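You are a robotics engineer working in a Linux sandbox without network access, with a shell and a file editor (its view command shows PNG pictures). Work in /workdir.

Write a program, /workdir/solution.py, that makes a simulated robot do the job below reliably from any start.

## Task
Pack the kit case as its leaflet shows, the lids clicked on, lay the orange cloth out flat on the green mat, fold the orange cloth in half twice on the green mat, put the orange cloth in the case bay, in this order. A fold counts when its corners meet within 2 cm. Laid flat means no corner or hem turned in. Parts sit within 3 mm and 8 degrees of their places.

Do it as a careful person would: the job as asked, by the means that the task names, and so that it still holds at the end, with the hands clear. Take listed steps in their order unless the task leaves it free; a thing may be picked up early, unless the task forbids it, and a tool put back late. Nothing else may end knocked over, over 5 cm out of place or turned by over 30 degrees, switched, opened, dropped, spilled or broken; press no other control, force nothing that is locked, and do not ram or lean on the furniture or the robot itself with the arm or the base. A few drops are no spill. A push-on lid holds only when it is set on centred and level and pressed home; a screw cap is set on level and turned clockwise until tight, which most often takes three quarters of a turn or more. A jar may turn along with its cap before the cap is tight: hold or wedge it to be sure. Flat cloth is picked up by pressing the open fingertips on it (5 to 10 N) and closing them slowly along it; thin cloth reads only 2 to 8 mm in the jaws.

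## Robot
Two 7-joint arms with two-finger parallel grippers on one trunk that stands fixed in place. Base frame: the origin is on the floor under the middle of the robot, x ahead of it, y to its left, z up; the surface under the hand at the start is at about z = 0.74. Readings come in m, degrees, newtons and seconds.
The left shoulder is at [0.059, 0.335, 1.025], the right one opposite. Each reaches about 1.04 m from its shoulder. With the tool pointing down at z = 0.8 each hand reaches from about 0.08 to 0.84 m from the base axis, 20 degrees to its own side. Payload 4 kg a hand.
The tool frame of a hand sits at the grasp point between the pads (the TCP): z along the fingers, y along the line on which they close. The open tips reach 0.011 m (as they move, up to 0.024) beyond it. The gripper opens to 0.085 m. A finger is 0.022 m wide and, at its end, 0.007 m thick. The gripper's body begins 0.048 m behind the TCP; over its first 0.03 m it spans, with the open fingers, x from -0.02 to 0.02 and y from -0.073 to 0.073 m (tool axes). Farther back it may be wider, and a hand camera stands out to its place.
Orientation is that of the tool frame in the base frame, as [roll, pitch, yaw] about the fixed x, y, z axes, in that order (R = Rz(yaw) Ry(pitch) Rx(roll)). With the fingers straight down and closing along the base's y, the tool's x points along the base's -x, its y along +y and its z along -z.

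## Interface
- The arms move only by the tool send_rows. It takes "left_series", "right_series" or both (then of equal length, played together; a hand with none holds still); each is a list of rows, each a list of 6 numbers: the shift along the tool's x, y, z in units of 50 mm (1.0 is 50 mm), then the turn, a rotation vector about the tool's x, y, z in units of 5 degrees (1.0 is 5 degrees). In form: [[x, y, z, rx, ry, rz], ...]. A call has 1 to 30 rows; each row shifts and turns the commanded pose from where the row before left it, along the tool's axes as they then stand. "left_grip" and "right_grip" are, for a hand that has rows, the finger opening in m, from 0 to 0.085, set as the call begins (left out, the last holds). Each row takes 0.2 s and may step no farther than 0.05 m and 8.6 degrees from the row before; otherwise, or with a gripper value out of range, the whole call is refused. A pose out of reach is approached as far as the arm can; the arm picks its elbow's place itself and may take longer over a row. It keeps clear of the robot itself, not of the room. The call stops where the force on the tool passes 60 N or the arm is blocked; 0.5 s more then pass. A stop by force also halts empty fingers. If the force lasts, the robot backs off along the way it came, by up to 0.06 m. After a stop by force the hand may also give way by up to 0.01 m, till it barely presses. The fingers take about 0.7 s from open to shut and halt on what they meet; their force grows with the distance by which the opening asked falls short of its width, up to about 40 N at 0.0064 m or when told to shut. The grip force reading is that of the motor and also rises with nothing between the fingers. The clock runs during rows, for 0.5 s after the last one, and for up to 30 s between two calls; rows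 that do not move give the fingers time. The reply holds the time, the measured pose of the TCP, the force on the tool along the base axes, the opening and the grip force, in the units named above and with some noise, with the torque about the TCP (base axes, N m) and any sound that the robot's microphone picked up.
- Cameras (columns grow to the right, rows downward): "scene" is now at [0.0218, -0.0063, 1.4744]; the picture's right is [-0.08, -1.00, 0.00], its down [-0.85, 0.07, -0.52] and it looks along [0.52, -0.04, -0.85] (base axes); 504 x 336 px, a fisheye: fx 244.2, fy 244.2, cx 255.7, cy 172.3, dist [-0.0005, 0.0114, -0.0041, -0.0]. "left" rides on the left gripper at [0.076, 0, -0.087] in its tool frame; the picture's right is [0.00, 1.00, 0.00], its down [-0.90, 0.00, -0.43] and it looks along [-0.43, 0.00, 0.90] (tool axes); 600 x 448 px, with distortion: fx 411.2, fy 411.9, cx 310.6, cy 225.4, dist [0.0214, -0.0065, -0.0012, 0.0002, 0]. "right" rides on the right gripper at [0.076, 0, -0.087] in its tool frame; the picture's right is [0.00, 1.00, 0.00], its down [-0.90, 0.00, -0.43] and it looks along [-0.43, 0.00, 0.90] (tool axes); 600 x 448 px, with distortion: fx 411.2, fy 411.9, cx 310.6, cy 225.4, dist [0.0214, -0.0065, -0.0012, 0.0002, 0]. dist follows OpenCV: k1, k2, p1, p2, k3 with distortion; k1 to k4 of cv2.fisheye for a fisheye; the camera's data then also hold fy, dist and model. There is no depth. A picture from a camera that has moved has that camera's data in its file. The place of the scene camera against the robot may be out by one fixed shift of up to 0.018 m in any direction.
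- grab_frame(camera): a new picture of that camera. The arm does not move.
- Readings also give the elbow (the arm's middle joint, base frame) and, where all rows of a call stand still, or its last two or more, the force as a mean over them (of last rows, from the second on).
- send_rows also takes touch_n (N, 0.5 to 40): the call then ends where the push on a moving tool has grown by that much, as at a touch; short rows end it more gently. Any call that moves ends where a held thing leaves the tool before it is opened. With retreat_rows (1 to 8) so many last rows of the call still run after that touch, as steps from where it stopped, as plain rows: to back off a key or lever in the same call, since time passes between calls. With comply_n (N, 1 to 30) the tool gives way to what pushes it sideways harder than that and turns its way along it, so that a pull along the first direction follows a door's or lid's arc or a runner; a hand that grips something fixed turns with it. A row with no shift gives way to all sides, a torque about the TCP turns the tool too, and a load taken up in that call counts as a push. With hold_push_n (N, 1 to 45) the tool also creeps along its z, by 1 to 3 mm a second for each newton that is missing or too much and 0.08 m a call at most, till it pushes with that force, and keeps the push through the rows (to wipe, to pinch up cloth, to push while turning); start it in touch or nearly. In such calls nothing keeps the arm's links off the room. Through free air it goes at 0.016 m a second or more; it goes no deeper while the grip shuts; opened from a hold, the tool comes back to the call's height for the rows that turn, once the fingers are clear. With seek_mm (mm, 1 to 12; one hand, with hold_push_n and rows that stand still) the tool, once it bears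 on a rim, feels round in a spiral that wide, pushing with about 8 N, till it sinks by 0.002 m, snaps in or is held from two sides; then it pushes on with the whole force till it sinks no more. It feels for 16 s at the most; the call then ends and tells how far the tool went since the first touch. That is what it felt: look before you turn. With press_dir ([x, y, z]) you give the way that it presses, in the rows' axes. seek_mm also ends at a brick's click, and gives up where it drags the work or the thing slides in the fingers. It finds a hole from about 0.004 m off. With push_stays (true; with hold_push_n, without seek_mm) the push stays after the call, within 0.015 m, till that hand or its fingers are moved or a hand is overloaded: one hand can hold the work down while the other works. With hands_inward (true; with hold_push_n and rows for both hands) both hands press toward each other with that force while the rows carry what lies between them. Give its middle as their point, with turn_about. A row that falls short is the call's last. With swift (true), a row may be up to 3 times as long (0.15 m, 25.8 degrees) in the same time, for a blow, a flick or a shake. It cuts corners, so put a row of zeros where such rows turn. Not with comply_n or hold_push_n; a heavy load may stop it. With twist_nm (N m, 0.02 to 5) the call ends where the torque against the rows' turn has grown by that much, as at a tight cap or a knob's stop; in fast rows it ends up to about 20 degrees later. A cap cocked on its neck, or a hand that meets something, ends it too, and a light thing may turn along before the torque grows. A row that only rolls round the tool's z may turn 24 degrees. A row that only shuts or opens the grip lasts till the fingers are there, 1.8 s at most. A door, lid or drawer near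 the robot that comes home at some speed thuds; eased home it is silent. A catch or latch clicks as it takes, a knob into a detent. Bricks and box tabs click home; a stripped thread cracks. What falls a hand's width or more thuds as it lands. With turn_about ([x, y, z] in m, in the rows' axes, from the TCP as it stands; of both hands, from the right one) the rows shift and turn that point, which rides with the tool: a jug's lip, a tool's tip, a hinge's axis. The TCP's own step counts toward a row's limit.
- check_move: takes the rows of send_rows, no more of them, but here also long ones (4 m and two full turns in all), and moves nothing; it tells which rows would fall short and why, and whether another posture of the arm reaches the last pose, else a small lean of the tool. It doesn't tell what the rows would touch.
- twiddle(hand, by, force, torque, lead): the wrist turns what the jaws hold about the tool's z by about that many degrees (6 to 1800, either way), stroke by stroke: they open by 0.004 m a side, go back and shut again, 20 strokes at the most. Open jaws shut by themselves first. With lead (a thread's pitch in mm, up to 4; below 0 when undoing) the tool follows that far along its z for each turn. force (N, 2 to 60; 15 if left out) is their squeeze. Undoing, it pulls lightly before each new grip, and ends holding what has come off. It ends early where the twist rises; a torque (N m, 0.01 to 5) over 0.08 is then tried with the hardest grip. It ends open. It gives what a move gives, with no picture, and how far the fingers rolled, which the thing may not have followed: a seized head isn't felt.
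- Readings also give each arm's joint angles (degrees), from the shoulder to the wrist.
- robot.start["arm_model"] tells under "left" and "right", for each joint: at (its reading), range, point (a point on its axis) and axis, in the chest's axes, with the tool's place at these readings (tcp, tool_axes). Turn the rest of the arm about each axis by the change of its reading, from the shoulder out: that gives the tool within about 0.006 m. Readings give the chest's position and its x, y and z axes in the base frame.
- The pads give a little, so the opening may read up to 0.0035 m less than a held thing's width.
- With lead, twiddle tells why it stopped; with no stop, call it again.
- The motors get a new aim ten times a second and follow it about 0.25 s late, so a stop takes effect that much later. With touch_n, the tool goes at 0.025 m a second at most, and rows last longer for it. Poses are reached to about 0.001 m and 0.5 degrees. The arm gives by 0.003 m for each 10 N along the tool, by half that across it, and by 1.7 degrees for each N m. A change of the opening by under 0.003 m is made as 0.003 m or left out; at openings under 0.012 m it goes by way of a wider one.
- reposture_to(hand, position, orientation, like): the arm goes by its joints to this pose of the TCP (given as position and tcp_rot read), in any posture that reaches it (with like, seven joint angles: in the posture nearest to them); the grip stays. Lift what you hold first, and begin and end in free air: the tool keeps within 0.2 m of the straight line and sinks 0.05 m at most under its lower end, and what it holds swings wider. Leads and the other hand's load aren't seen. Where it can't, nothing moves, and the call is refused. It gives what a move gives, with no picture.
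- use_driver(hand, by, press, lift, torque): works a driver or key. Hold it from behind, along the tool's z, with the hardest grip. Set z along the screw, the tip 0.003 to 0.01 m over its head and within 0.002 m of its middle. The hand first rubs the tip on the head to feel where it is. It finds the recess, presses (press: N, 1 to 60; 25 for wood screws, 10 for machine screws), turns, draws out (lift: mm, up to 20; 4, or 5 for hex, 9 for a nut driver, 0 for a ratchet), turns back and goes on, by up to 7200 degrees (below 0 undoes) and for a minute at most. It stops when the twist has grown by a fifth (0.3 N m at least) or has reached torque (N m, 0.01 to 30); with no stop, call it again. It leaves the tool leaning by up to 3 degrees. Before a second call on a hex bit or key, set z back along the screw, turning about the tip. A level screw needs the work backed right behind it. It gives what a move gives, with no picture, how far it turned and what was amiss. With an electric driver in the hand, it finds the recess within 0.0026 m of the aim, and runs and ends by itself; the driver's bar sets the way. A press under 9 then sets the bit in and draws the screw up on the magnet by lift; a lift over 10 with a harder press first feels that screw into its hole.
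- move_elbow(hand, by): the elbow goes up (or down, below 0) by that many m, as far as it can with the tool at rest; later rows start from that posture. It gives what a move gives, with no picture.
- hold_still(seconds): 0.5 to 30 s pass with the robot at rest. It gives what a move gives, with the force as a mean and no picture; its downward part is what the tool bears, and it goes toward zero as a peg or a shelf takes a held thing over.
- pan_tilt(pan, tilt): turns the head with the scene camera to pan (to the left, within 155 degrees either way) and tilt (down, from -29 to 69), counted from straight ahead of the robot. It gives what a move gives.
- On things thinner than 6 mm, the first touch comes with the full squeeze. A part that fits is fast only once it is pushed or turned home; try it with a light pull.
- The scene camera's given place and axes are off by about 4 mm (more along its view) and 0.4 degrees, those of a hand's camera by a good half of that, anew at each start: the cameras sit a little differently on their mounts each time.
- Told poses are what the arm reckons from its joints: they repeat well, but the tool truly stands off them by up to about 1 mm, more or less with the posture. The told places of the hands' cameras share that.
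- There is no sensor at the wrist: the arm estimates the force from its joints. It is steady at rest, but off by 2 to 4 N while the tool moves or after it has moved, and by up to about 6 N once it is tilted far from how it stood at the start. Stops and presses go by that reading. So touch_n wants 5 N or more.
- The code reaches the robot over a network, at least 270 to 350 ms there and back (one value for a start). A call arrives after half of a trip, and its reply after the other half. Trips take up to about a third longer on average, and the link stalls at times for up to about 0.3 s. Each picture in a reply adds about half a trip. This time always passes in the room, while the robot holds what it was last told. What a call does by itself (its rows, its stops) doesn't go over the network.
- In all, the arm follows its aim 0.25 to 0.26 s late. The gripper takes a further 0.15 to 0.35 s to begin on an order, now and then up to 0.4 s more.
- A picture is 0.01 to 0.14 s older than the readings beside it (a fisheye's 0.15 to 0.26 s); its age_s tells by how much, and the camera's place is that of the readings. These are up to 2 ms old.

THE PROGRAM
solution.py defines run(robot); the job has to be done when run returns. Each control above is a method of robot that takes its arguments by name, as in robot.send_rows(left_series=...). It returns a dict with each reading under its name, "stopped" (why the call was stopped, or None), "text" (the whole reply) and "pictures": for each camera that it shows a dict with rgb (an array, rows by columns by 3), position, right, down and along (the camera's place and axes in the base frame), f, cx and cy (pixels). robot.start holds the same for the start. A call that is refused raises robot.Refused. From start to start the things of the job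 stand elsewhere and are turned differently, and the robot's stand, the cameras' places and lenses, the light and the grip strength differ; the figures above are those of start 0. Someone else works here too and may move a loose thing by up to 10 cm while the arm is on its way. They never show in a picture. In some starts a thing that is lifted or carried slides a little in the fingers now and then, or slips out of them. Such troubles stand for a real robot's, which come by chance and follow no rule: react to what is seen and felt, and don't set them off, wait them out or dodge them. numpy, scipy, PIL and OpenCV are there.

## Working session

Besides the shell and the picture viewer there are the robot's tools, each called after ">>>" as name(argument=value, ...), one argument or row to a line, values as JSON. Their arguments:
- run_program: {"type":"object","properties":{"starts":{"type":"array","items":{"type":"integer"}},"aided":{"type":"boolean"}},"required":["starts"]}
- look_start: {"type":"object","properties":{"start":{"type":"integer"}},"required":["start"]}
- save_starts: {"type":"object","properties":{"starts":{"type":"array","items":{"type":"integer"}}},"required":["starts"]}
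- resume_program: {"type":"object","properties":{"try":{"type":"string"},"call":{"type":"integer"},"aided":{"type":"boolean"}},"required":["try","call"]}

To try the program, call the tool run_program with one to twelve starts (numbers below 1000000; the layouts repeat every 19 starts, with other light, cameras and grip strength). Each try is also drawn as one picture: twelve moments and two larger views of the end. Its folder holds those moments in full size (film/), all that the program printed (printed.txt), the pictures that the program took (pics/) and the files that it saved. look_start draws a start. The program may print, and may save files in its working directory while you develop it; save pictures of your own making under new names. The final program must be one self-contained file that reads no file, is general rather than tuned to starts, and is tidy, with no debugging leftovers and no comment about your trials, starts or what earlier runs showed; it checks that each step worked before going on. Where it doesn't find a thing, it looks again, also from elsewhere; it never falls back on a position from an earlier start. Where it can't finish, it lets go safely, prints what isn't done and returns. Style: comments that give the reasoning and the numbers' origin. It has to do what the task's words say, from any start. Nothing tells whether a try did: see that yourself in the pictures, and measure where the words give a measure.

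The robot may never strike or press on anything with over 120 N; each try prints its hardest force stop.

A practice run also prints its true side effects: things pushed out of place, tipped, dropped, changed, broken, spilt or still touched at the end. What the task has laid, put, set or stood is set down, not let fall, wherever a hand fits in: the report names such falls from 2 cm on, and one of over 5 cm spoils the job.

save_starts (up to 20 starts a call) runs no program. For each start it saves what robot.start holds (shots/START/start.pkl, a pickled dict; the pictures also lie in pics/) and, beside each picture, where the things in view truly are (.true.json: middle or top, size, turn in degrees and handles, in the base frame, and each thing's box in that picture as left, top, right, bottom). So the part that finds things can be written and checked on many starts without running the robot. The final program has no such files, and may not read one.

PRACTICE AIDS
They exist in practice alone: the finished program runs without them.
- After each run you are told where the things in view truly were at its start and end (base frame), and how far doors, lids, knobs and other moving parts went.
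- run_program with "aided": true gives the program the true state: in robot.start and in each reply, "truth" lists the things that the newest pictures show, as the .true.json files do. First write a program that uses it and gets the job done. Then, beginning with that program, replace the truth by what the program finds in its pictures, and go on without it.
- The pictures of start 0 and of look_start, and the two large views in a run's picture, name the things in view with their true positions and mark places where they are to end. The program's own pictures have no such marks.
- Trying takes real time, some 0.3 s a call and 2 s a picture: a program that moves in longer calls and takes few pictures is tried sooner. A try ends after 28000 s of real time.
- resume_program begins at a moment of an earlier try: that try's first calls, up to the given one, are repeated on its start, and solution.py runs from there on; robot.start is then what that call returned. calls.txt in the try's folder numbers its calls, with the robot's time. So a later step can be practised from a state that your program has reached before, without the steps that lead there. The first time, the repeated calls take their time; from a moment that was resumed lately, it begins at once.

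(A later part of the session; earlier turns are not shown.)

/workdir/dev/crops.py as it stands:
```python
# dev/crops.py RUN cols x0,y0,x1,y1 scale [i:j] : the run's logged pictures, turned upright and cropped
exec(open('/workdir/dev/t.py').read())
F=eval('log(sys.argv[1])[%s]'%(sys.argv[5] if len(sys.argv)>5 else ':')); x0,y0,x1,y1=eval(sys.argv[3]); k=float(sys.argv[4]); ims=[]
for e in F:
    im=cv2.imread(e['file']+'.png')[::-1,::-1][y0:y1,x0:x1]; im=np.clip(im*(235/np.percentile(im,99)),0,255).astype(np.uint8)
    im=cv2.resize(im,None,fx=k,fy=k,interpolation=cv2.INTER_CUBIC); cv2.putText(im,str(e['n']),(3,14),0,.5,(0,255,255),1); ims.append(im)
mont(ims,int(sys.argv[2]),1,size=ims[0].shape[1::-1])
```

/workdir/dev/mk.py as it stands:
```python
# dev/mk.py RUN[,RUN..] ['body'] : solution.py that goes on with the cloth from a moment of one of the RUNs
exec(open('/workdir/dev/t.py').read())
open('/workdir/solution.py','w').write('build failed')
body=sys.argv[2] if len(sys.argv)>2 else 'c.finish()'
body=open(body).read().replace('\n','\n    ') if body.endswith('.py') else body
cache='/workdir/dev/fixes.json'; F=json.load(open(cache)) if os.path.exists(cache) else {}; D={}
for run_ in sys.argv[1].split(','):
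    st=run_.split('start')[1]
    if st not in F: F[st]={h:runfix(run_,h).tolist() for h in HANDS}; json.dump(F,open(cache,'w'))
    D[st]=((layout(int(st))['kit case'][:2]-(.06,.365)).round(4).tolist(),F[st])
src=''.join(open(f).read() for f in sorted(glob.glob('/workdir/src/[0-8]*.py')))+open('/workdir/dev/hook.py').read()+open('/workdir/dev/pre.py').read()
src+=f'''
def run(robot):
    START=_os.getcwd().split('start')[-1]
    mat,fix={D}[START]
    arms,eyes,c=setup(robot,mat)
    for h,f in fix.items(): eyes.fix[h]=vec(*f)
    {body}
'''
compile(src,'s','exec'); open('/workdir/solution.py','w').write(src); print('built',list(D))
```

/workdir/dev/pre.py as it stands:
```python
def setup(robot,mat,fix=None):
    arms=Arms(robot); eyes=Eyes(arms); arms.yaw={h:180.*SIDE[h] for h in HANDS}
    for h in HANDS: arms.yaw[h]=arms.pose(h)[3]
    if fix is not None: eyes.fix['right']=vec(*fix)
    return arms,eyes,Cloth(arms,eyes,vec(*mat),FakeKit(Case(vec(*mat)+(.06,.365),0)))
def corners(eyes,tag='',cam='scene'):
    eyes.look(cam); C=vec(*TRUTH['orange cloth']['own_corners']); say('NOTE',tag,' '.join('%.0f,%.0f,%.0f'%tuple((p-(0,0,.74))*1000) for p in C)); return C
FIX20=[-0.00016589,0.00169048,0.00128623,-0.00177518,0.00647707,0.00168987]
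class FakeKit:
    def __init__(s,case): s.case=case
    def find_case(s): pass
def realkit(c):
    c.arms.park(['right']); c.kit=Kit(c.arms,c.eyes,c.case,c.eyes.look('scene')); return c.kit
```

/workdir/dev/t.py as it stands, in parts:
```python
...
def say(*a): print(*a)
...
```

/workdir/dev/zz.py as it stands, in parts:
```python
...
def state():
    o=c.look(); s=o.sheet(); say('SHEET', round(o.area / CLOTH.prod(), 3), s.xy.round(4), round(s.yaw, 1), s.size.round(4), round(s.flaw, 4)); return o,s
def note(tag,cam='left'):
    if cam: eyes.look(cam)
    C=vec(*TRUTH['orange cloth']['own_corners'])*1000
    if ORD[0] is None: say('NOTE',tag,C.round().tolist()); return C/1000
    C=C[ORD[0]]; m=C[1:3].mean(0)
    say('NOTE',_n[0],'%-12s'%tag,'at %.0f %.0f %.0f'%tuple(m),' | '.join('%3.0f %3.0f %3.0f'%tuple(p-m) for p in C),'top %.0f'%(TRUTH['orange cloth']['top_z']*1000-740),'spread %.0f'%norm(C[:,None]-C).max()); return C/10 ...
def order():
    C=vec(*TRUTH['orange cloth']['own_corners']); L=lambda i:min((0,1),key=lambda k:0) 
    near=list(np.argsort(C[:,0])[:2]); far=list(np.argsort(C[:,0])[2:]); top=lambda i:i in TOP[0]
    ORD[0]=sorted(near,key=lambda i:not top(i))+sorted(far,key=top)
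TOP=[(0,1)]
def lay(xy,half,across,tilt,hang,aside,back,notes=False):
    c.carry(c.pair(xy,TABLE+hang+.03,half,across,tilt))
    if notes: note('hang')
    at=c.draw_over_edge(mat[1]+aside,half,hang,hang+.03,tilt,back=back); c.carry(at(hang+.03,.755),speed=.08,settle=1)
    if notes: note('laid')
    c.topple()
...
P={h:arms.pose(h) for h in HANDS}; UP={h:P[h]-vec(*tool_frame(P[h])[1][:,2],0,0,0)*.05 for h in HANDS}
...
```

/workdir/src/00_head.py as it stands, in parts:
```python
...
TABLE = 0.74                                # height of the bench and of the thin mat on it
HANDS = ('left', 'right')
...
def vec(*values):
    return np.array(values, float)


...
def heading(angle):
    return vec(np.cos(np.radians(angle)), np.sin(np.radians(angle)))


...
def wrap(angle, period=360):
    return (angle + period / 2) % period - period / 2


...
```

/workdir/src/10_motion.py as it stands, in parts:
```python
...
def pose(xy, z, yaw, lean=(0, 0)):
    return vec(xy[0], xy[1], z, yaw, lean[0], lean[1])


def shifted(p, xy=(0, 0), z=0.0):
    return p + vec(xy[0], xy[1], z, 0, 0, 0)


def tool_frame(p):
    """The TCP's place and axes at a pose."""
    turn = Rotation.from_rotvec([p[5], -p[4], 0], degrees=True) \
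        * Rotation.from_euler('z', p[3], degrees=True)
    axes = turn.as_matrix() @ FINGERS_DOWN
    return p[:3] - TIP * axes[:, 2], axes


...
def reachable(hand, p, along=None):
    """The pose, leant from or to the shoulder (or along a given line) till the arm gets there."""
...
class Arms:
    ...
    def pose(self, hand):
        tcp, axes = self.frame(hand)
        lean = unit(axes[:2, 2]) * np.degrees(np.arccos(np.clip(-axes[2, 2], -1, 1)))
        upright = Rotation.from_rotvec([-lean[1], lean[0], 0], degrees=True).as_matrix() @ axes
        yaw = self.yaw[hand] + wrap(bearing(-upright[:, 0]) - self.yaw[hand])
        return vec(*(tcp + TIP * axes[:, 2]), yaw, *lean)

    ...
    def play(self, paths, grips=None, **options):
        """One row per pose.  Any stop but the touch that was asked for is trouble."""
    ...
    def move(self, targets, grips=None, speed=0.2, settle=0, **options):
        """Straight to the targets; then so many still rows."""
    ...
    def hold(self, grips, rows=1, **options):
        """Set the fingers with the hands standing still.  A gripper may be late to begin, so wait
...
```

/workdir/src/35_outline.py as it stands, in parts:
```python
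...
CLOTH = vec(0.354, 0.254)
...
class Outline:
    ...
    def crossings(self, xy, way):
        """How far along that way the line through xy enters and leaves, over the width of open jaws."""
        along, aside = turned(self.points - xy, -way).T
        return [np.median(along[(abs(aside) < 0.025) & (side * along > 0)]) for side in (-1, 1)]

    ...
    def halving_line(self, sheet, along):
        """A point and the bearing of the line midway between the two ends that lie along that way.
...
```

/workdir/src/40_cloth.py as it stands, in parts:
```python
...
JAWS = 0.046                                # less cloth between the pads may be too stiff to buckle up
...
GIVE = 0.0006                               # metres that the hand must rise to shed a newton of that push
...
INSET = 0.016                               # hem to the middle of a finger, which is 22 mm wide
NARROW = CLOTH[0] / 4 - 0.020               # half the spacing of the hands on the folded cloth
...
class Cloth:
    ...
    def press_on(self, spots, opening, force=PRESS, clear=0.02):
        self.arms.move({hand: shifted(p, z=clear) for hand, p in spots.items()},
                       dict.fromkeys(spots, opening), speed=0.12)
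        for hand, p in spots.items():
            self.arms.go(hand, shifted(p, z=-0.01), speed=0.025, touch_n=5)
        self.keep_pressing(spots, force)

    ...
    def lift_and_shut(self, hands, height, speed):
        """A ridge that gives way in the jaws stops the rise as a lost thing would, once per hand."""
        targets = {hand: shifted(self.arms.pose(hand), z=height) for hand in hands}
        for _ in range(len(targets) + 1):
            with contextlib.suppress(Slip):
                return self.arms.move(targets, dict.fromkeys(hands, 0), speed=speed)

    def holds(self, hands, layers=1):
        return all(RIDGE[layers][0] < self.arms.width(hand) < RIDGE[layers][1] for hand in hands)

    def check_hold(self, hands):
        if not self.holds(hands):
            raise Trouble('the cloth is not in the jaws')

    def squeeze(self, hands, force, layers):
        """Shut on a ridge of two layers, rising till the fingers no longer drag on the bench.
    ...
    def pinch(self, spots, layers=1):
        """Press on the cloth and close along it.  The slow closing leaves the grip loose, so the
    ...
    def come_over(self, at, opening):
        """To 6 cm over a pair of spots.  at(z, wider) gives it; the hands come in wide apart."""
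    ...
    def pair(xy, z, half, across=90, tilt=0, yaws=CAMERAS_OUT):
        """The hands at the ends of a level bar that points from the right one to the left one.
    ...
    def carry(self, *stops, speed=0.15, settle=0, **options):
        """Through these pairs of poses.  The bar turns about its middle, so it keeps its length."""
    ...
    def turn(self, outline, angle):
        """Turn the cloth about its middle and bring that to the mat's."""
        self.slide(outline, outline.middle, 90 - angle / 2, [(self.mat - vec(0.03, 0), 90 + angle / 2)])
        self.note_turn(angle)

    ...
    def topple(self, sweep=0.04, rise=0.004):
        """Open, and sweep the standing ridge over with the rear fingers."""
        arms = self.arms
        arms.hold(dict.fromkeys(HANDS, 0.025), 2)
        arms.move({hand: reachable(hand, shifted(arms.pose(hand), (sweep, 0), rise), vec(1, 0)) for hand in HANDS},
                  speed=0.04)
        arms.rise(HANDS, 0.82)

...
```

>>> resume_program(
  try="047_start87",
  call=262,
  aided=true,
)

```text
start 87: the program ran to its end; ended at 766 s after 115 calls; force stops 0; side effects: none; picture: runs/063_start87/film.png
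truly, at the start (base frame, m): red parts pot middle [0.528, 0.214, 0.761], turned 57.0 degrees; yellow parts pot middle [0.546, 0.348, 0.761], turned -93.0 degrees; blue parts pot middle [0.58, 0.284, 0.761], turned -90.0 degrees; dark pusher middle [0.566, 0.15, 0.768], turned 63.0 degrees; red pot lid middle [0.47, 0.31, 0.748], turned -169.0 degrees; yellow pot lid middle [0.526, 0.034, 0.748], turned 76.0 degrees; blue pot lid middle [0.473, 0.395, 0.748], turned -108.0 degrees; orange cloth middle [0.778, -0.089, 0.761], its own corners [[0.681, -0.073, 0.759], [0.744, -0.186, 0.742], [0.75, -0.146, 0.745], [0.816, 0.002, 0.741]], 22% lying open; green mat top [0.685, -0.115, 0.74], turned -90.0 degrees; case bay top [0.771, 0.25, 0.746], turned -90.0 degrees; kit case middle [0.745, 0.25, 0.755], turned -90.0 degrees; black lock pack middle [0.645, 0.52, 0.748], turned -86.0 degrees
truly, at the end (base frame, m): red parts pot middle [0.657, 0.335, 0.767], turned 59.0 degrees; yellow parts pot middle [0.657, 0.275, 0.767], turned -160.0 degrees; blue parts pot middle [0.657, 0.215, 0.767], turned -168.0 degrees; red pot lid middle [0.657, 0.335, 0.79], turned -170.0 degrees; yellow pot lid middle [0.657, 0.275, 0.79], turned 75.0 degrees; blue pot lid middle [0.657, 0.215, 0.79], turned -108.0 degrees; orange cloth middle [0.521, -0.051, 0.744], its own corners [[0.44, 0.01, 0.744], [0.449, 0.019, 0.742], [0.434, 0.007, 0.741], [0.436, 0.004, 0.743]], 27% lying open; green mat top [0.685, -0.115, 0.74], turned -90.0 degrees; case bay top [0.771, 0.25, 0.746], turned -90.0 degrees; kit case middle [0.745, 0.251, 0.755], turned -90.0 degrees; clear case lid middle [0.8, -0.472, 0.751], turned -90.0 degrees
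```

```bash
cd /workdir; grep -h "NOTE\|GRIP\|SHEET" runs/063_start87/log.txt; python dev/crops.py 063_start87 4 0,0,600,448 0.75 2:
```

```text
SHEET 1.005 [ 0.6578 -0.1141] 0.2 [0.354  0.2551] 0.0078
GRIP [0.0024, 0.0024]
SHEET 0.506 [ 0.5751 -0.0864] -89.7 [0.256  0.1777] 0.0031
SHEET 0.503 [ 0.6552 -0.1146] 1.1 [0.2561 0.1765] 0.0036
NOTE 34 flat         at 656 -28 741 -128  -3   1 | -126  -3   0 | 126   3   0 | 124  -1   2 top 13 spread 254
NOTE 42 stage 1      at 658 -30 741 -116  -2   1 | -114  -3   0 | 114   3   0 | 110   0   2 top 26 spread 229
NOTE 44 relieved     at 656 -28 741 -116  -3   1 | -114  -3   0 | 114   3   0 | 110  -1   2 top 25 spread 229
GRIP [0.0032, 0.0032]
NOTE 48 pinched      at 656 -30 741 -106  -0   1 | -106  -2   0 | 106   2   0 | 104  -2   2 top 45 spread 213
NOTE 50 hang         at 650 -35 779  -2   1  11 |  -2  -2   0 |   2   2   0 |  42   5  25 top 175 spread 51
NOTE 55 laid 22      at 483 34 742   7   4   2 |  -1  -2   1 |   1   2  -1 |  20   8   0 top 31 spread 23
NOTE 57 opened       at 482 33 742   6   4   2 |  -0  -2   1 |   0   2  -1 |  20   8   0 top 22 spread 23
NOTE 59 clear        at 482 34 742   6   4   2 |  -0  -2   1 |   0   2  -1 |  20   8   0 top 20 spread 23
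NOTE 62 back         at 482 34 742   6   4   2 |  -0  -2   1 |   0   2  -1 |  20   8   0 top 20 spread 23
GRIP [0.0032, 0.0028]
NOTE 68 regrip       at 479 36 742   7   4   2 |  -1  -2   1 |   1   2  -1 |  20   8   0 top 25 spread 23
NOTE 73 F2           at 478 35 742   7   3   2 |  -1  -2   1 |   1   2  -1 |  20   8   0 top 19 spread 23
NOTE 77 fences in    at 492 35 742   4   2   2 |   1  -2   0 |  -1   2  -0 |  17   8   0 top 19 spread 19
NOTE 80 fences       at 490 35 742   6   2   2 |   0  -2   1 |  -0   2  -1 |  18   8   0 top 19 spread 21
NOTE 84 nosestop in  at 507 36 742   3   2   2 |   0  -2   0 |   0   2  -0 |  14   6  -0 top 26 spread 16
NOTE 87 nosestop     at 492 35 742   5   3   2 |   0  -2   1 |   0   2  -1 |  18   8   0 top 20 spread 21
NOTE 94 sidepin in   at 506 36 742   4   2   4 |   2  -2   1 |  -2   2  -1 |  14   8   3 top 25 spread 17
NOTE 97 sidepin      at 496 35 742   6   3   2 |   0  -2   1 |   0   2  -1 |  18   8   0 top 20 spread 21
NOTE 104 iron         at 494 35 742   5   3   2 |   0  -2   1 |   0   2  -1 |  18   8   0 top 20 spread 21
NOTE 112 stroke in    at 438 9 742   4   4   1 |   0  -2   1 |  -0   2  -1 |  14  13   0 top 19 spread 21
NOTE 115 stroke       at 435 6 742   5   4   2 |   1  -2   1 |  -1   2  -1 |  14  14   0 top 20 spread 20
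```

View /workdir/v/a.png

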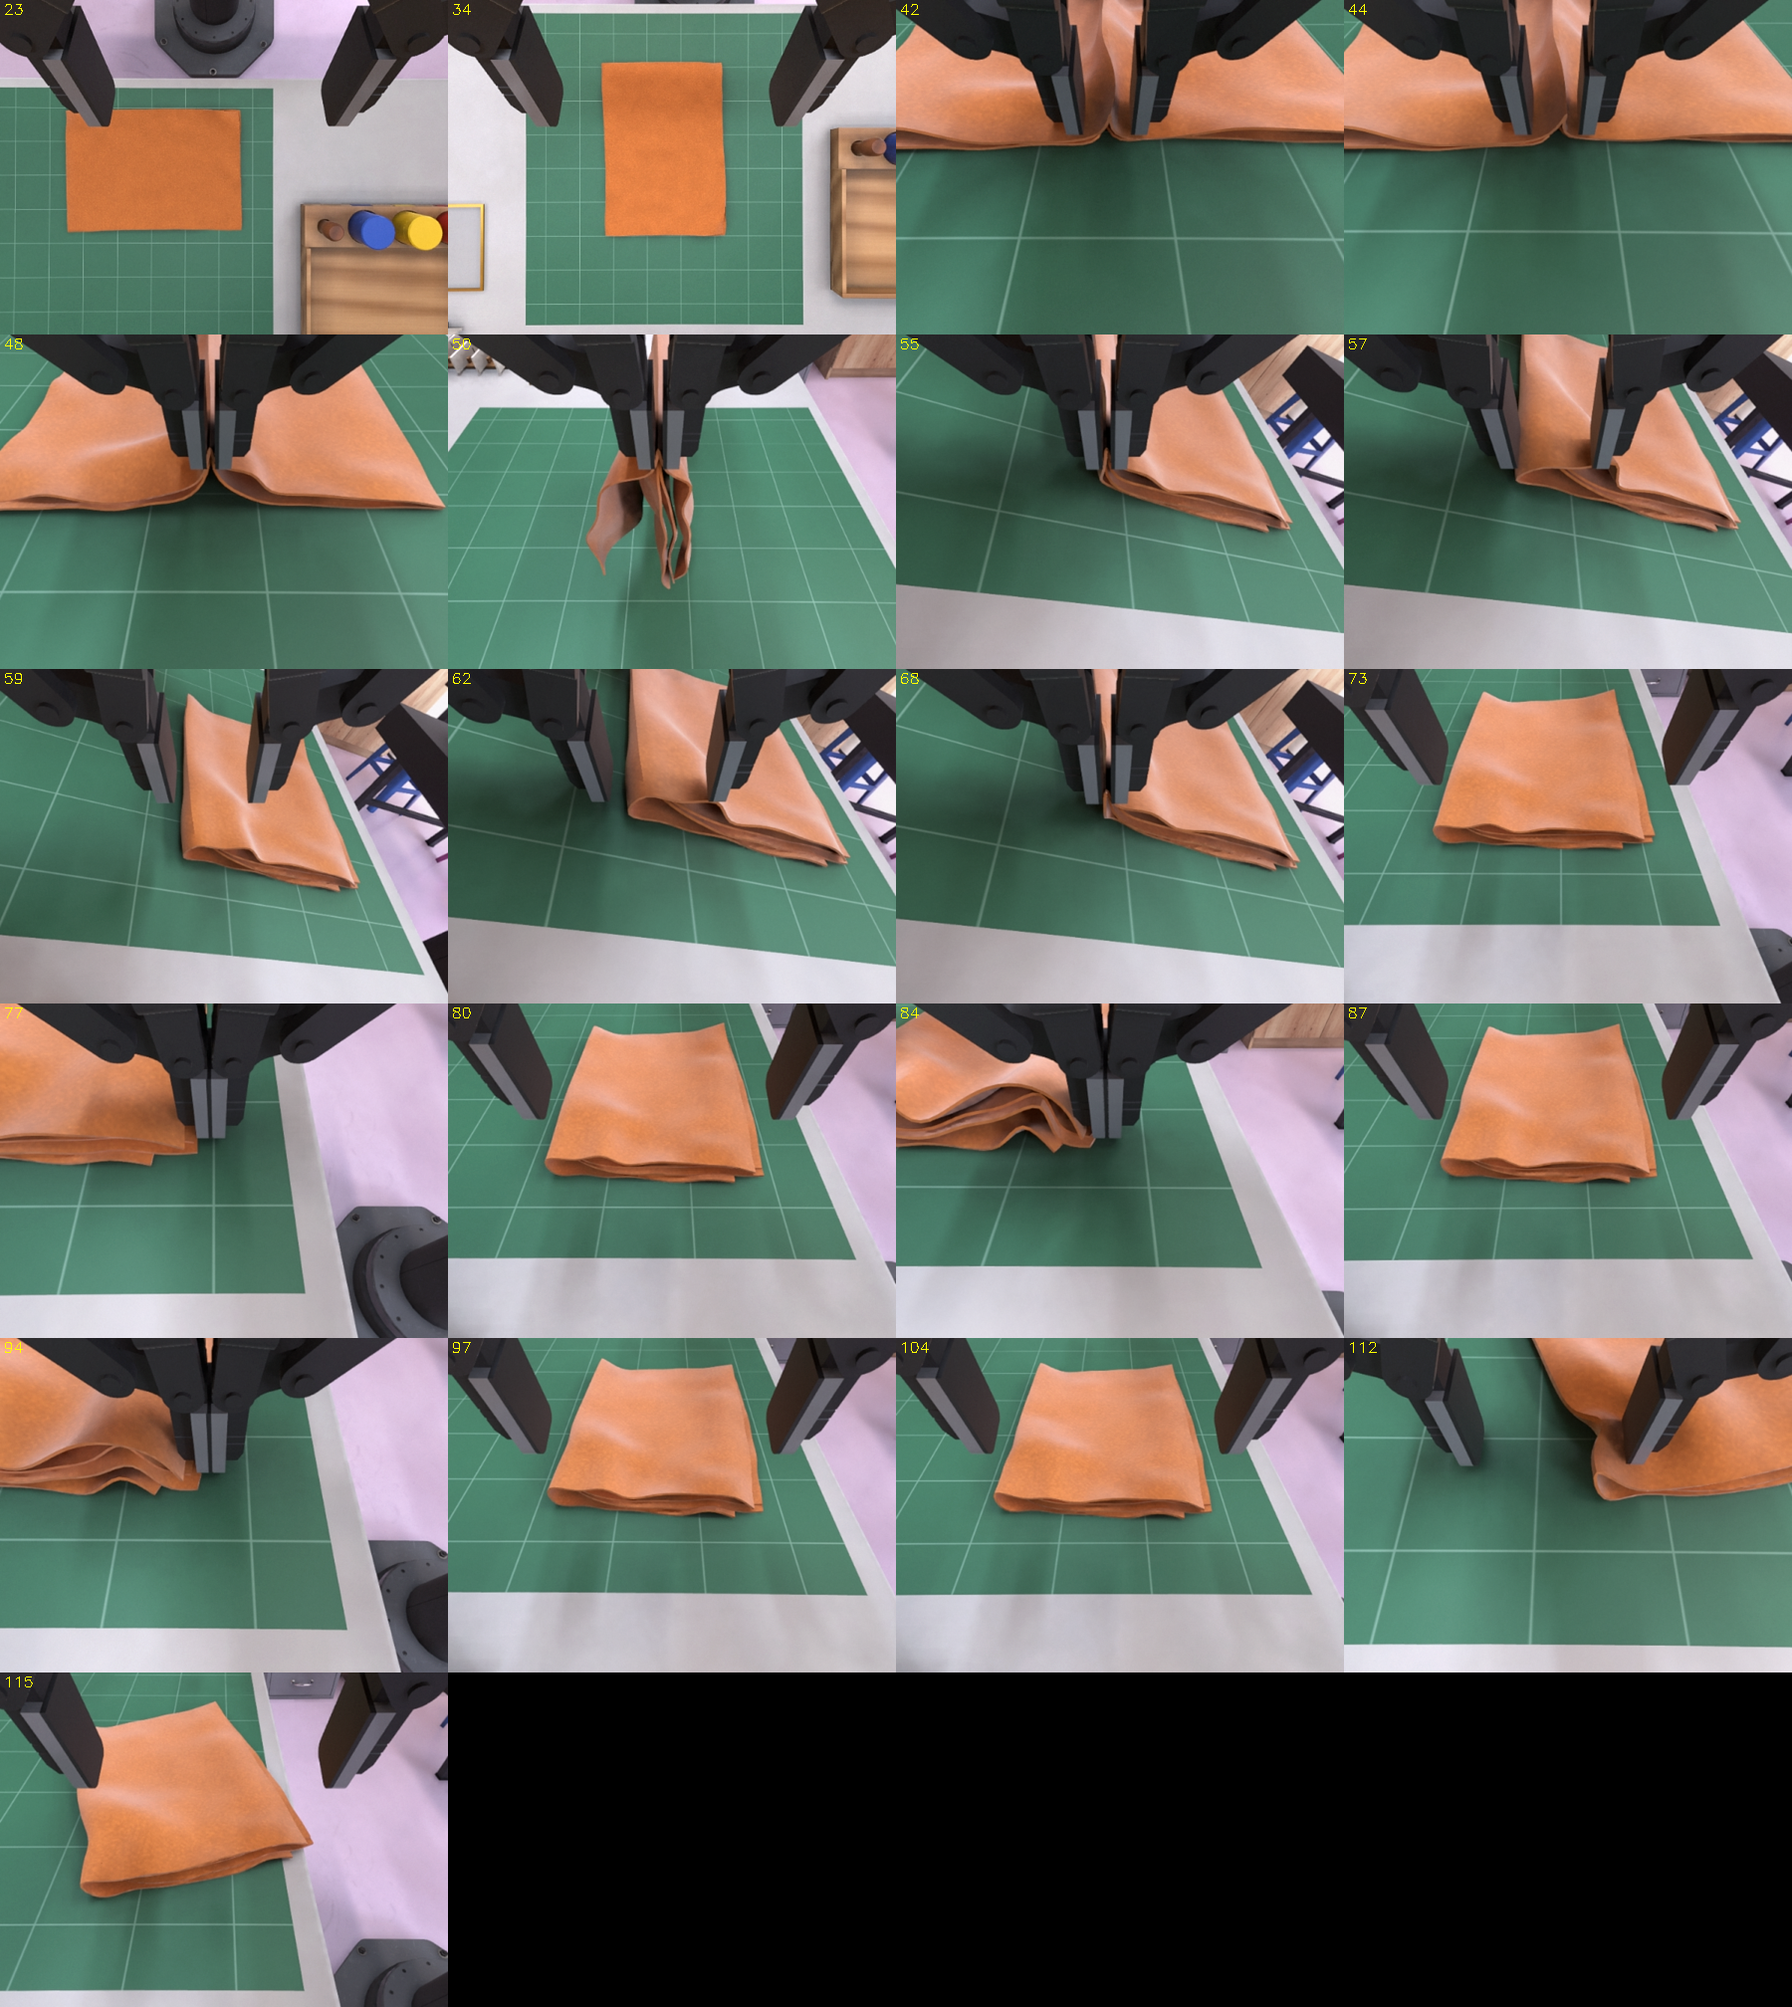

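```bash
cd /workdir; cat > dev/z13.py <<'E'
globals()['MAX_REAL']=1300
o,s=state(); xy,across=o.halving_line(s,s.yaw); half=CLOTH[1]/2-INSET
C=vec(*TRUTH['orange cloth']['own_corners']); TOP[0]=tuple(np.argsort(C[:,0])[:2])
c.pinch(c.come_over(lambda z, wider: c.pair(xy, z, half + wider, across, 0), JAWS),1); lay(xy,half,across,0,CLOTH[0]/2,.03,35)
o,s=state(); c.turn(o,-(s.yaw%180)); o,s=state(); order()
xy,across=o.halving_line(s,s.yaw); lo,hi=o.crossings(xy,across); lo+=.015; hi-=.0125
xy=xy+(lo+hi)/2*heading(across); half=(hi-lo)/2; tilt=(15,4); note('flat',None)
spots=c.come_over(lambda z, wider: c.pair(xy, z, half + wider, across, tilt), JAWS)
c.press_on(spots,JAWS,12); arms.hold(dict.fromkeys(HANDS,.022),2,hold_push_n=12)
arms.move({h:shifted(arms.pose(h),z=GIVE*12+.004) for h in HANDS},speed=.02,settle=1); arms.hold(dict.fromkeys(HANDS,0),2); say('GRIP',[arms.width(h) for h in HANDS]); c.lift_and_shut(HANDS,.02,.05); note('pinched')
hang=CLOTH[1]/2
def skim(z,half,tilt,notes=False):
    at=lambda x,z:c.pair(vec(c.edge+x,mat[1]+.07),z,half,90,tilt)
    c.carry(at(-.06,TABLE+hang+.015),settle=1); note('hang'); c.carry(at(-.06,z+.004),at(-.02,z),speed=.12)
    c.carry(at(.02,z),speed=.05)
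    if notes: note('past edge')
    c.carry(at(hang+.03,z),speed=.08,settle=1); note('laid %.3f'%z); return at(hang+.03,.757)
c.carry(c.pair(xy,TABLE+hang+.03,half,across,tilt)); P=skim(.748,half,tilt,True)
UP={h:P[h]-vec(*tool_frame(P[h])[1][:,2],0,0,0)*.05 for h in HANDS}
arms.hold(dict.fromkeys(HANDS,.03),2); note('opened'); arms.move(UP,speed=.06,settle=8); note('clear')
arms.move({h:shifted(P[h],(-.005,0)) for h in HANDS},dict.fromkeys(HANDS,.025),speed=.08); c.topple(); note('toppled')
def plough(force,bite,follow,back,tilt=6):
    o,sheet=state(); across=90+wrap(sheet.yaw-90,180); way,opening=heading(across-90),bite+.006
    xy=sheet.xy+way*(sheet.size[1]/2-bite+opening/2)
    at=lambda z,wider:{h:p-vec(0,0,0,0,*back*way) for h,p in c.pair(xy,z,NARROW+wider,across,tilt).items()}
    c.press_on(c.come_over(at,opening),opening,force); note('pinned')
    for k,width in enumerate(np.linspace(opening,0,6)[1:]):
        with contextlib.suppress(Slip): arms.play({h:[shifted(arms.pose(h),-way*opening/10*follow)] for h in HANDS},dict.fromkeys(HANDS,width))
        if k==1: note('half')
    c.squeeze(HANDS,force,4); note('ploughed')
    c.carry(c.pair(xy-way*opening/2,.90,NARROW,across,tilt)); c.check_hold(HANDS); skim(.757,NARROW,tilt); c.topple(.025,.012); note('down')
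plough(20,.034,1.8,0)
plough(12,.034,2.5,0)
E
cat dev/ops.py dev/z13.py > dev/zz.py; python dev/mk.py 047_start87 dev/zz.py
```

```text
built ['87']
```

>>> resume_program(
  try="047_start87",
  call=262,
  aided=true,
)

```text
start 87: the program ran to its end; ended at 794 s after 128 calls; force stops 0; side effects: none; picture: runs/064_start87/film.png
truly, at the start (base frame, m): red parts pot middle [0.528, 0.214, 0.761], turned 57.0 degrees; yellow parts pot middle [0.546, 0.348, 0.761], turned -93.0 degrees; blue parts pot middle [0.58, 0.284, 0.761], turned -90.0 degrees; dark pusher middle [0.566, 0.15, 0.768], turned 63.0 degrees; red pot lid middle [0.47, 0.31, 0.748], turned -169.0 degrees; yellow pot lid middle [0.526, 0.034, 0.748], turned 76.0 degrees; blue pot lid middle [0.473, 0.395, 0.748], turned -108.0 degrees; orange cloth middle [0.778, -0.089, 0.761], its own corners [[0.681, -0.073, 0.759], [0.744, -0.186, 0.742], [0.75, -0.146, 0.745], [0.816, 0.002, 0.741]], 22% lying open; green mat top [0.685, -0.115, 0.74], turned -90.0 degrees; case bay top [0.771, 0.25, 0.746], turned -90.0 degrees; kit case middle [0.745, 0.25, 0.755], turned -90.0 degrees; black lock pack middle [0.645, 0.52, 0.748], turned -86.0 degrees
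truly, at the end (base frame, m): red parts pot middle [0.657, 0.335, 0.767], turned 59.0 degrees; yellow parts pot middle [0.657, 0.275, 0.767], turned -160.0 degrees; blue parts pot middle [0.657, 0.215, 0.767], turned -168.0 degrees; dark pusher middle [0.657, 0.159, 0.774], turned 12.0 degrees; red pot lid middle [0.657, 0.335, 0.79], turned -170.0 degrees; yellow pot lid middle [0.657, 0.275, 0.79], turned 75.0 degrees; blue pot lid middle [0.657, 0.215, 0.79], turned -108.0 degrees; orange cloth middle [0.556, -0.041, 0.744], its own corners [[0.523, 0.057, 0.741], [0.491, 0.042, 0.743], [0.492, 0.043, 0.746], [0.491, 0.033, 0.749]], 28% lying open; green mat top [0.685, -0.115, 0.74], turned -90.0 degrees; case bay top [0.771, 0.25, 0.746], turned -90.0 degrees; kit case middle [0.745, 0.251, 0.755], turned -90.0 degrees; clear case lid middle [0.8, -0.472, 0.751], turned -90.0 degrees
```

```bash
cd /workdir; grep -h "NOTE\|GRIP\|SHEET" runs/064_start87/log.txt; python dev/crops.py 064_start87 5 0,60,600,400 0.62 3:
```

```text
SHEET 1.005 [ 0.6578 -0.1141] 0.2 [0.354  0.2551] 0.0078
GRIP [0.0024, 0.0028]
SHEET 0.512 [ 0.5783 -0.0833] 88.3 [0.2581 0.1786] 0.0044
SHEET 0.507 [ 0.6566 -0.1142] 1.1 [0.2566 0.1774] 0.0045
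NOTE 35 flat         at 660 -28 741 -130  -2   0 | -126  -2   0 | 126   2   0 | 120   2   3 top 13 spread 256
GRIP [0.0046, 0.0038]
NOTE 46 pinched      at 660 -29 741 -110  -2   0 | -105  -1   0 | 105   1   0 |  98   1   3 top 39 spread 215
NOTE 49 hang         at 378 36 766  -5  -0   4 |  -2  -2   0 |   2   2  -0 |  12   2  10 top 158 spread 18
NOTE 52 past edge    at 422 38 664  -7   2   2 |  -3  -2  -0 |   3   2   0 |   8  -4  16 top 24 spread 22
NOTE 54 laid 0.748   at 485 36 742   0   2   2 |   0  -1   0 |   0   1  -0 |  17   0  -0 top 25 spread 17
NOTE 56 opened       at 475 30 742  -1   1   2 |  -1  -1   1 |   1   1  -1 |  18   1  -1 top 22 spread 19
NOTE 58 clear        at 474 30 742  -0   1   2 |  -0  -1   1 |   0   1  -1 |  18   1  -1 top 20 spread 19
NOTE 63 toppled      at 474 30 742  -0   1   2 |  -0  -1   0 |   0   1  -0 |  18   1  -0 top 19 spread 18
SHEET 0.252 [ 0.5419 -0.0515] -85.6 [0.177  0.1276] 0.0049
NOTE 74 pinned       at 478 30 742   0   2   2 |  -0  -1   0 |   0   1  -0 |  18   1  -0 top 20 spread 19
NOTE 77 half         at 484 28 742   2   2   2 |  -0  -0   0 |   0   0  -0 |  18   2  -0 top 25 spread 19
GRIP [0.0066, 0.0035]
NOTE 86 ploughed     at 456 29 742   2   2   2 |  -0  -1   0 |   0   1  -0 |  18   1  -0 top 30 spread 18
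NOTE 89 hang         at 367 32 768   3  16  36 |  -2  -2   0 |   2   2  -0 |  13  -0   6 top 160 spread 40
NOTE 93 laid 0.757   at 490 32 744  21  14  -2 |   0  -0   2 |   0   0  -2 |  11   6  -4 top 36 spread 25
NOTE 97 down         at 490 32 744  19  12  -0 |   0  -0   2 |   0   0  -2 |  11   6  -4 top 19 spread 23
SHEET 0.263 [ 0.5583 -0.047 ] -89.2 [0.1779 0.1345] 0.0088
NOTE 108 pinned       at 490 32 744  20  12  -0 |   0  -0   2 |   0   0  -2 |  12   6  -4 top 19 spread 23
NOTE 111 half         at 492 35 744  17   9   0 |  -1  -2   1 |   1   2  -1 |  12   6  -3 top 26 spread 21
GRIP [0.0035, 0.0028]
NOTE 117 ploughed     at 455 36 745  33  14  -3 |  -2  -4   2 |   2   4  -2 |  12   6  -4 top 42 spread 39
NOTE 120 hang         at 370 32 771   6  16  30 |   0  -6   0 |   0   6   0 |  18   2  -3 top 162 spread 38
NOTE 124 laid 0.757   at 492 38 748  32  18  -6 |  -1  -4   2 |   1   4  -2 |   0   4  -4 top 39 spread 41
NOTE 128 down         at 492 38 748  32  19  -6 |  -0  -5   2 |   0   5  -2 |  -0   4  -4 top 18 spread 41
```

View /workdir/v/a.png

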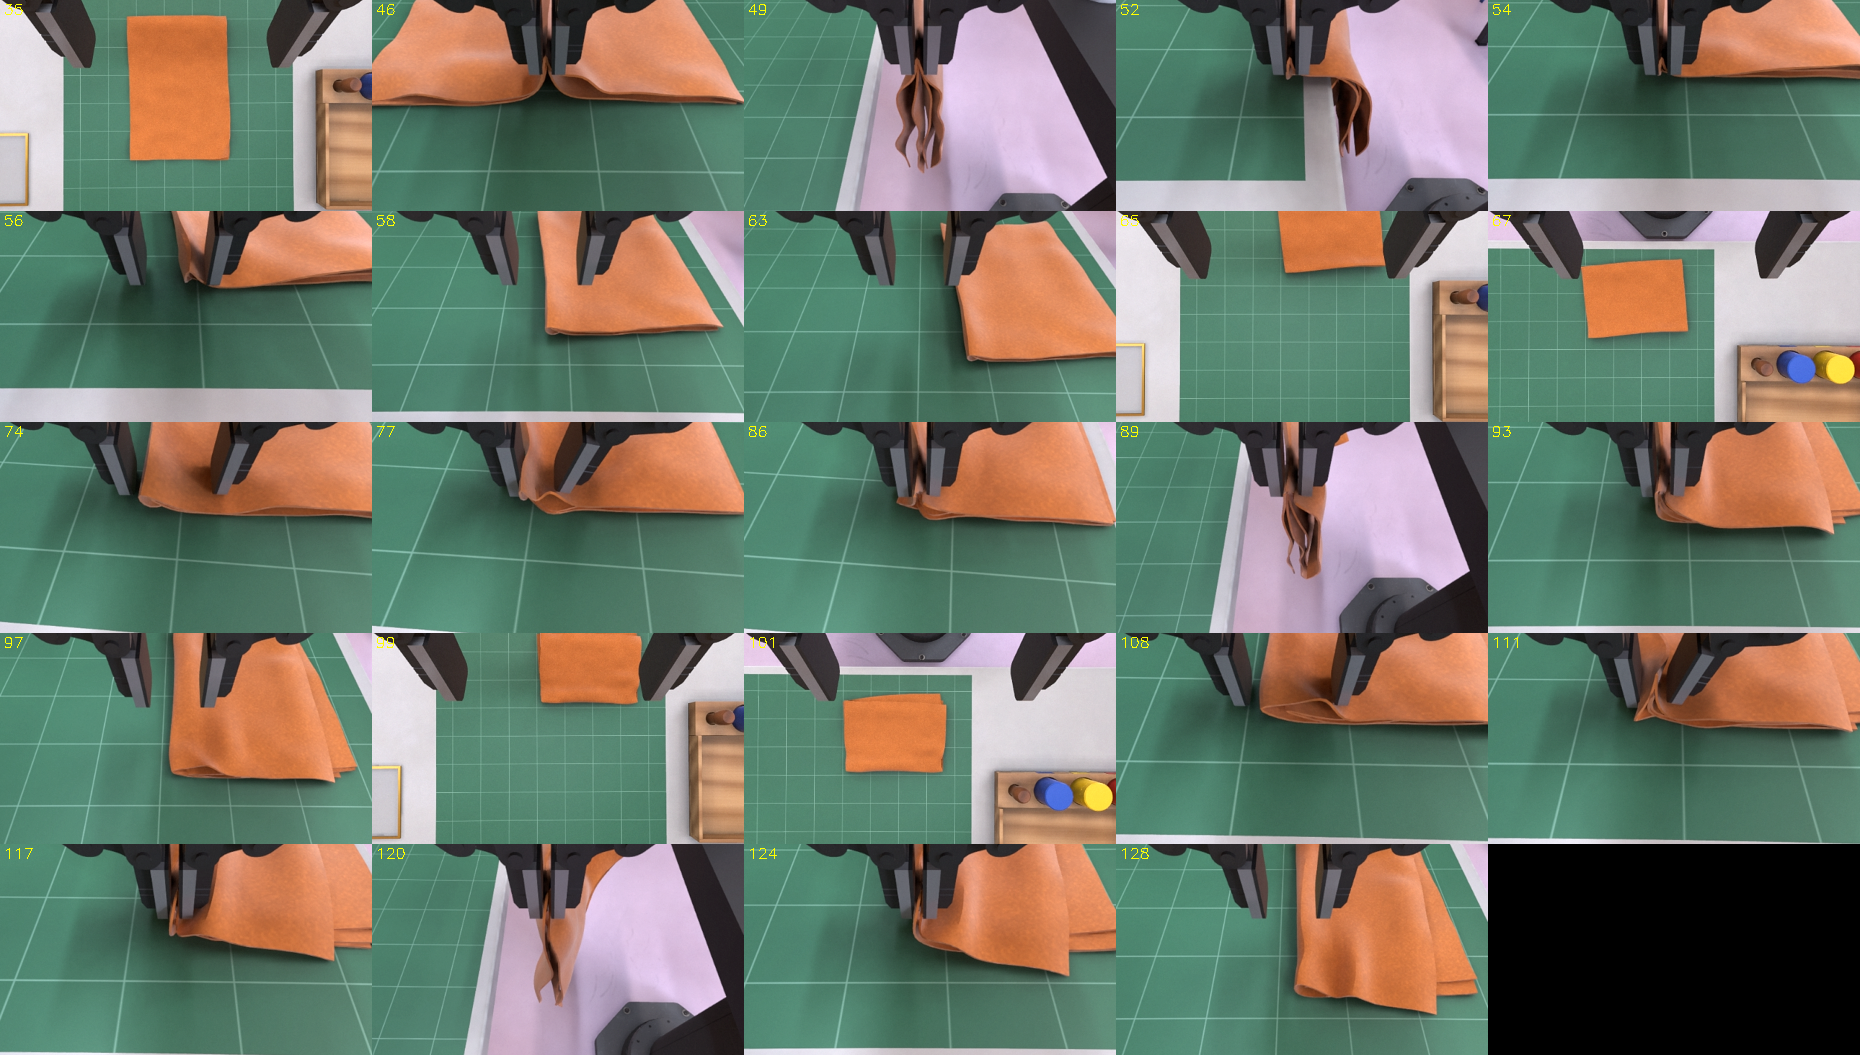

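```bash
cd /workdir; cat > dev/z14.py <<'E'
globals()['MAX_REAL']=1100
o,s=state(); xy,across=o.halving_line(s,s.yaw); half=CLOTH[1]/2-INSET
C=vec(*TRUTH['orange cloth']['own_corners']); TOP[0]=tuple(np.argsort(C[:,0])[:2])
c.pinch(c.come_over(lambda z, wider: c.pair(xy, z, half + wider, across, 0), JAWS),1); lay(xy,half,across,0,CLOTH[0]/2,.03,35)
o,s=state(); c.turn(o,-(s.yaw%180)); o,s=state(); order()
xy,across=o.halving_line(s,s.yaw); lo,hi=o.crossings(xy,across); lo+=.015; hi-=.0125
xy=xy+(lo+hi)/2*heading(across); half=(hi-lo)/2; tilt=(15,4); note('flat',None)
spots=c.come_over(lambda z, wider: c.pair(xy, z, half + wider, across, tilt), JAWS)
c.press_on(spots,JAWS,12); arms.hold(dict.fromkeys(HANDS,.022),2,hold_push_n=12)
arms.move({h:shifted(arms.pose(h),z=GIVE*12+.004) for h in HANDS},speed=.02,settle=1); arms.hold(dict.fromkeys(HANDS,0),2); say('GRIP',[arms.width(h) for h in HANDS]); c.lift_and_shut(HANDS,.02,.05); note('pinched')
hang=CLOTH[1]/2; end=hang+.05
def at(x,z,back=0,tilt=tilt): return {h:reachable(h,p-vec(0,0,0,0,back,0),vec(1,0)) for h,p in c.pair(vec(c.edge+x,mat[1]+.07),z,half,90,tilt).items()}
def skim(z,back):
    c.carry(at(-.06,TABLE+hang+.015,back),settle=1); note('hang'); c.carry(at(-.06,z+.004,back),at(-.02,z,back),speed=.12)
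    c.carry(at(.02,z,back),at(end,z,back),speed=.07,settle=1); note('laid %.3f %d'%(z,back))
def crease(lean):
    arms.hold(dict.fromkeys(HANDS,.012),2); note('loose')
    c.carry(at(end,.749,0),at(end-.002,.7535,-lean/2),at(end-.003,.757,-lean),settle=8); note('creased')
    c.carry(at(end,.752,0)); arms.move(at(end+.006,.756),dict.fromkeys(HANDS,.03),speed=.03,settle=2); c.carry(at(end+.006,.80),speed=.08)
    arms.move({h:shifted(p,(0,.03)) for h,p in at(end,.785).items()},dict.fromkeys(HANDS,.07),settle=4); note('clear')
def regrip():
    c.carry(at(end+.008,.79,6)); arms.move(at(end+.008,.746,6),dict.fromkeys(HANDS,.046),speed=.05,settle=1); note('astride')
    for w,x in((.03,.005),(.015,.002)): arms.move(at(end+x,.746,6),dict.fromkeys(HANDS,w),speed=.02,settle=1); note('w %.3f'%w)
    arms.hold(dict.fromkeys(HANDS,0),2); say('GRIP',[arms.width(h) for h in HANDS]); c.lift_and_shut(HANDS,.02,.05); note('regrip')
c.carry(c.pair(xy,TABLE+hang+.03,half,across,tilt)); skim(.749,18); crease(50); regrip()
if c.holds(HANDS):
    c.carry(at(end-.06,.90)); skim(.757,0); c.topple(.025,.012); note('down')
E
cat dev/ops.py dev/z14.py > dev/zz.py; python dev/mk.py 047_start87 dev/zz.py
```

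```text
built ['87']
```

>>> resume_program(
  try="047_start87",
  call=262,
  aided=true,
)

```text
start 87: the program crashed; ended at 650 s after 44 calls; force stops 0; side effects: hk cloth is still touched; picture: runs/065_start87/film.png
truly, at the start (base frame, m): red parts pot middle [0.528, 0.214, 0.761], turned 57.0 degrees; yellow parts pot middle [0.546, 0.348, 0.761], turned -93.0 degrees; blue parts pot middle [0.58, 0.284, 0.761], turned -90.0 degrees; dark pusher middle [0.566, 0.15, 0.768], turned 63.0 degrees; red pot lid middle [0.47, 0.31, 0.748], turned -169.0 degrees; yellow pot lid middle [0.526, 0.034, 0.748], turned 76.0 degrees; blue pot lid middle [0.473, 0.395, 0.748], turned -108.0 degrees; orange cloth middle [0.778, -0.089, 0.761], its own corners [[0.681, -0.073, 0.759], [0.744, -0.186, 0.742], [0.75, -0.146, 0.745], [0.816, 0.002, 0.741]], 22% lying open; green mat top [0.685, -0.115, 0.74], turned -90.0 degrees; case bay top [0.771, 0.25, 0.746], turned -90.0 degrees; kit case middle [0.745, 0.25, 0.755], turned -90.0 degrees; black lock pack middle [0.645, 0.52, 0.748], turned -86.0 degrees
truly, at the end (base frame, m): red parts pot middle [0.657, 0.335, 0.767], turned 59.0 degrees; yellow parts pot middle [0.657, 0.275, 0.767], turned -160.0 degrees; blue parts pot middle [0.657, 0.215, 0.767], turned -168.0 degrees; dark pusher middle [0.657, 0.159, 0.774], turned 12.0 degrees; red pot lid middle [0.657, 0.335, 0.79], turned -170.0 degrees; yellow pot lid middle [0.657, 0.275, 0.79], turned 75.0 degrees; blue pot lid middle [0.657, 0.215, 0.79], turned -108.0 degrees; orange cloth middle [0.656, -0.113, 0.743], its own corners [[0.544, -0.03, 0.741], [0.762, -0.028, 0.744], [0.769, -0.026, 0.741], [0.548, -0.03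, 0.741]], 45% lying open; green mat top [0.685, -0.115, 0.74], turned -90.0 degrees; case bay top [0.771, 0.25, 0.746], turned -90.0 degrees; kit case middle [0.745, 0.251, 0.755], turned -90.0 degrees; clear case lid middle [0.8, -0.472, 0.751], turned -90.0 degrees
Traceback (most recent call last):
  File "solution.py", line 1799, in run
    arms.move({h:shifted(arms.pose(h),z=GIVE*12+.004) for h in HANDS},speed=.02,settle=1); arms.hold(dict.fromkeys(HANDS,0),2); say('GRIP',[arms.width(h) for h in HANDS]); c.lift_and_shut(HANDS,.02,.05); note('pinched')
                                                                                           ~~~~~~~~~^^^^^^^^^^^^^^^^^^^^^^^^^^
  File "solution.py", line 215, in hold
    self.play({hand: [self.pose(hand)] * rows for hand in grips}, order, **options)
    ~~~~~~~~~^^^^^^^^^^^^^^^^^^^^^^^^^^^^^^^^^^^^^^^^^^^^^^^^^^^^^^^^^^^^^^^^^^^^^^
  File "solution.py", line 184, in play
    raise (Slip if 'left the tool' in reply['stopped'] else Trouble)(reply['stopped'])
<run_path>.Slip: stopped in row 1 (right hand): the held thing left the tool; the commanded pose is now the measured one
```

```bash
cd /workdir; grep -h "NOTE\|GRIP\|SHEET" runs/065_start87/log.txt; python dev/crops.py 065_start87 4 60,60,600,360 0.85 4:
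```

```text
SHEET 1.005 [ 0.6578 -0.1141] 0.2 [0.354  0.2551] 0.0078
GRIP [0.0024, 0.0028]
SHEET 0.511 [ 0.5775 -0.0843] 88.5 [0.258 0.178] 0.0037
SHEET 0.508 [ 0.6554 -0.1138] 1.2 [0.2571 0.1774] 0.004
NOTE 35 flat         at 658 -28 741 -130  -2   0 | -126  -2   0 | 126   2   0 | 120   2   3 top 13 spread 257Traceback (most recent call last):
  File "/workdir/dev/crops.py", line 7, in <module>
    mont(ims,int(sys.argv[2]),1,size=ims[0].shape[1::-1])
                                     ~~~^^^
IndexError: list index out of range
```

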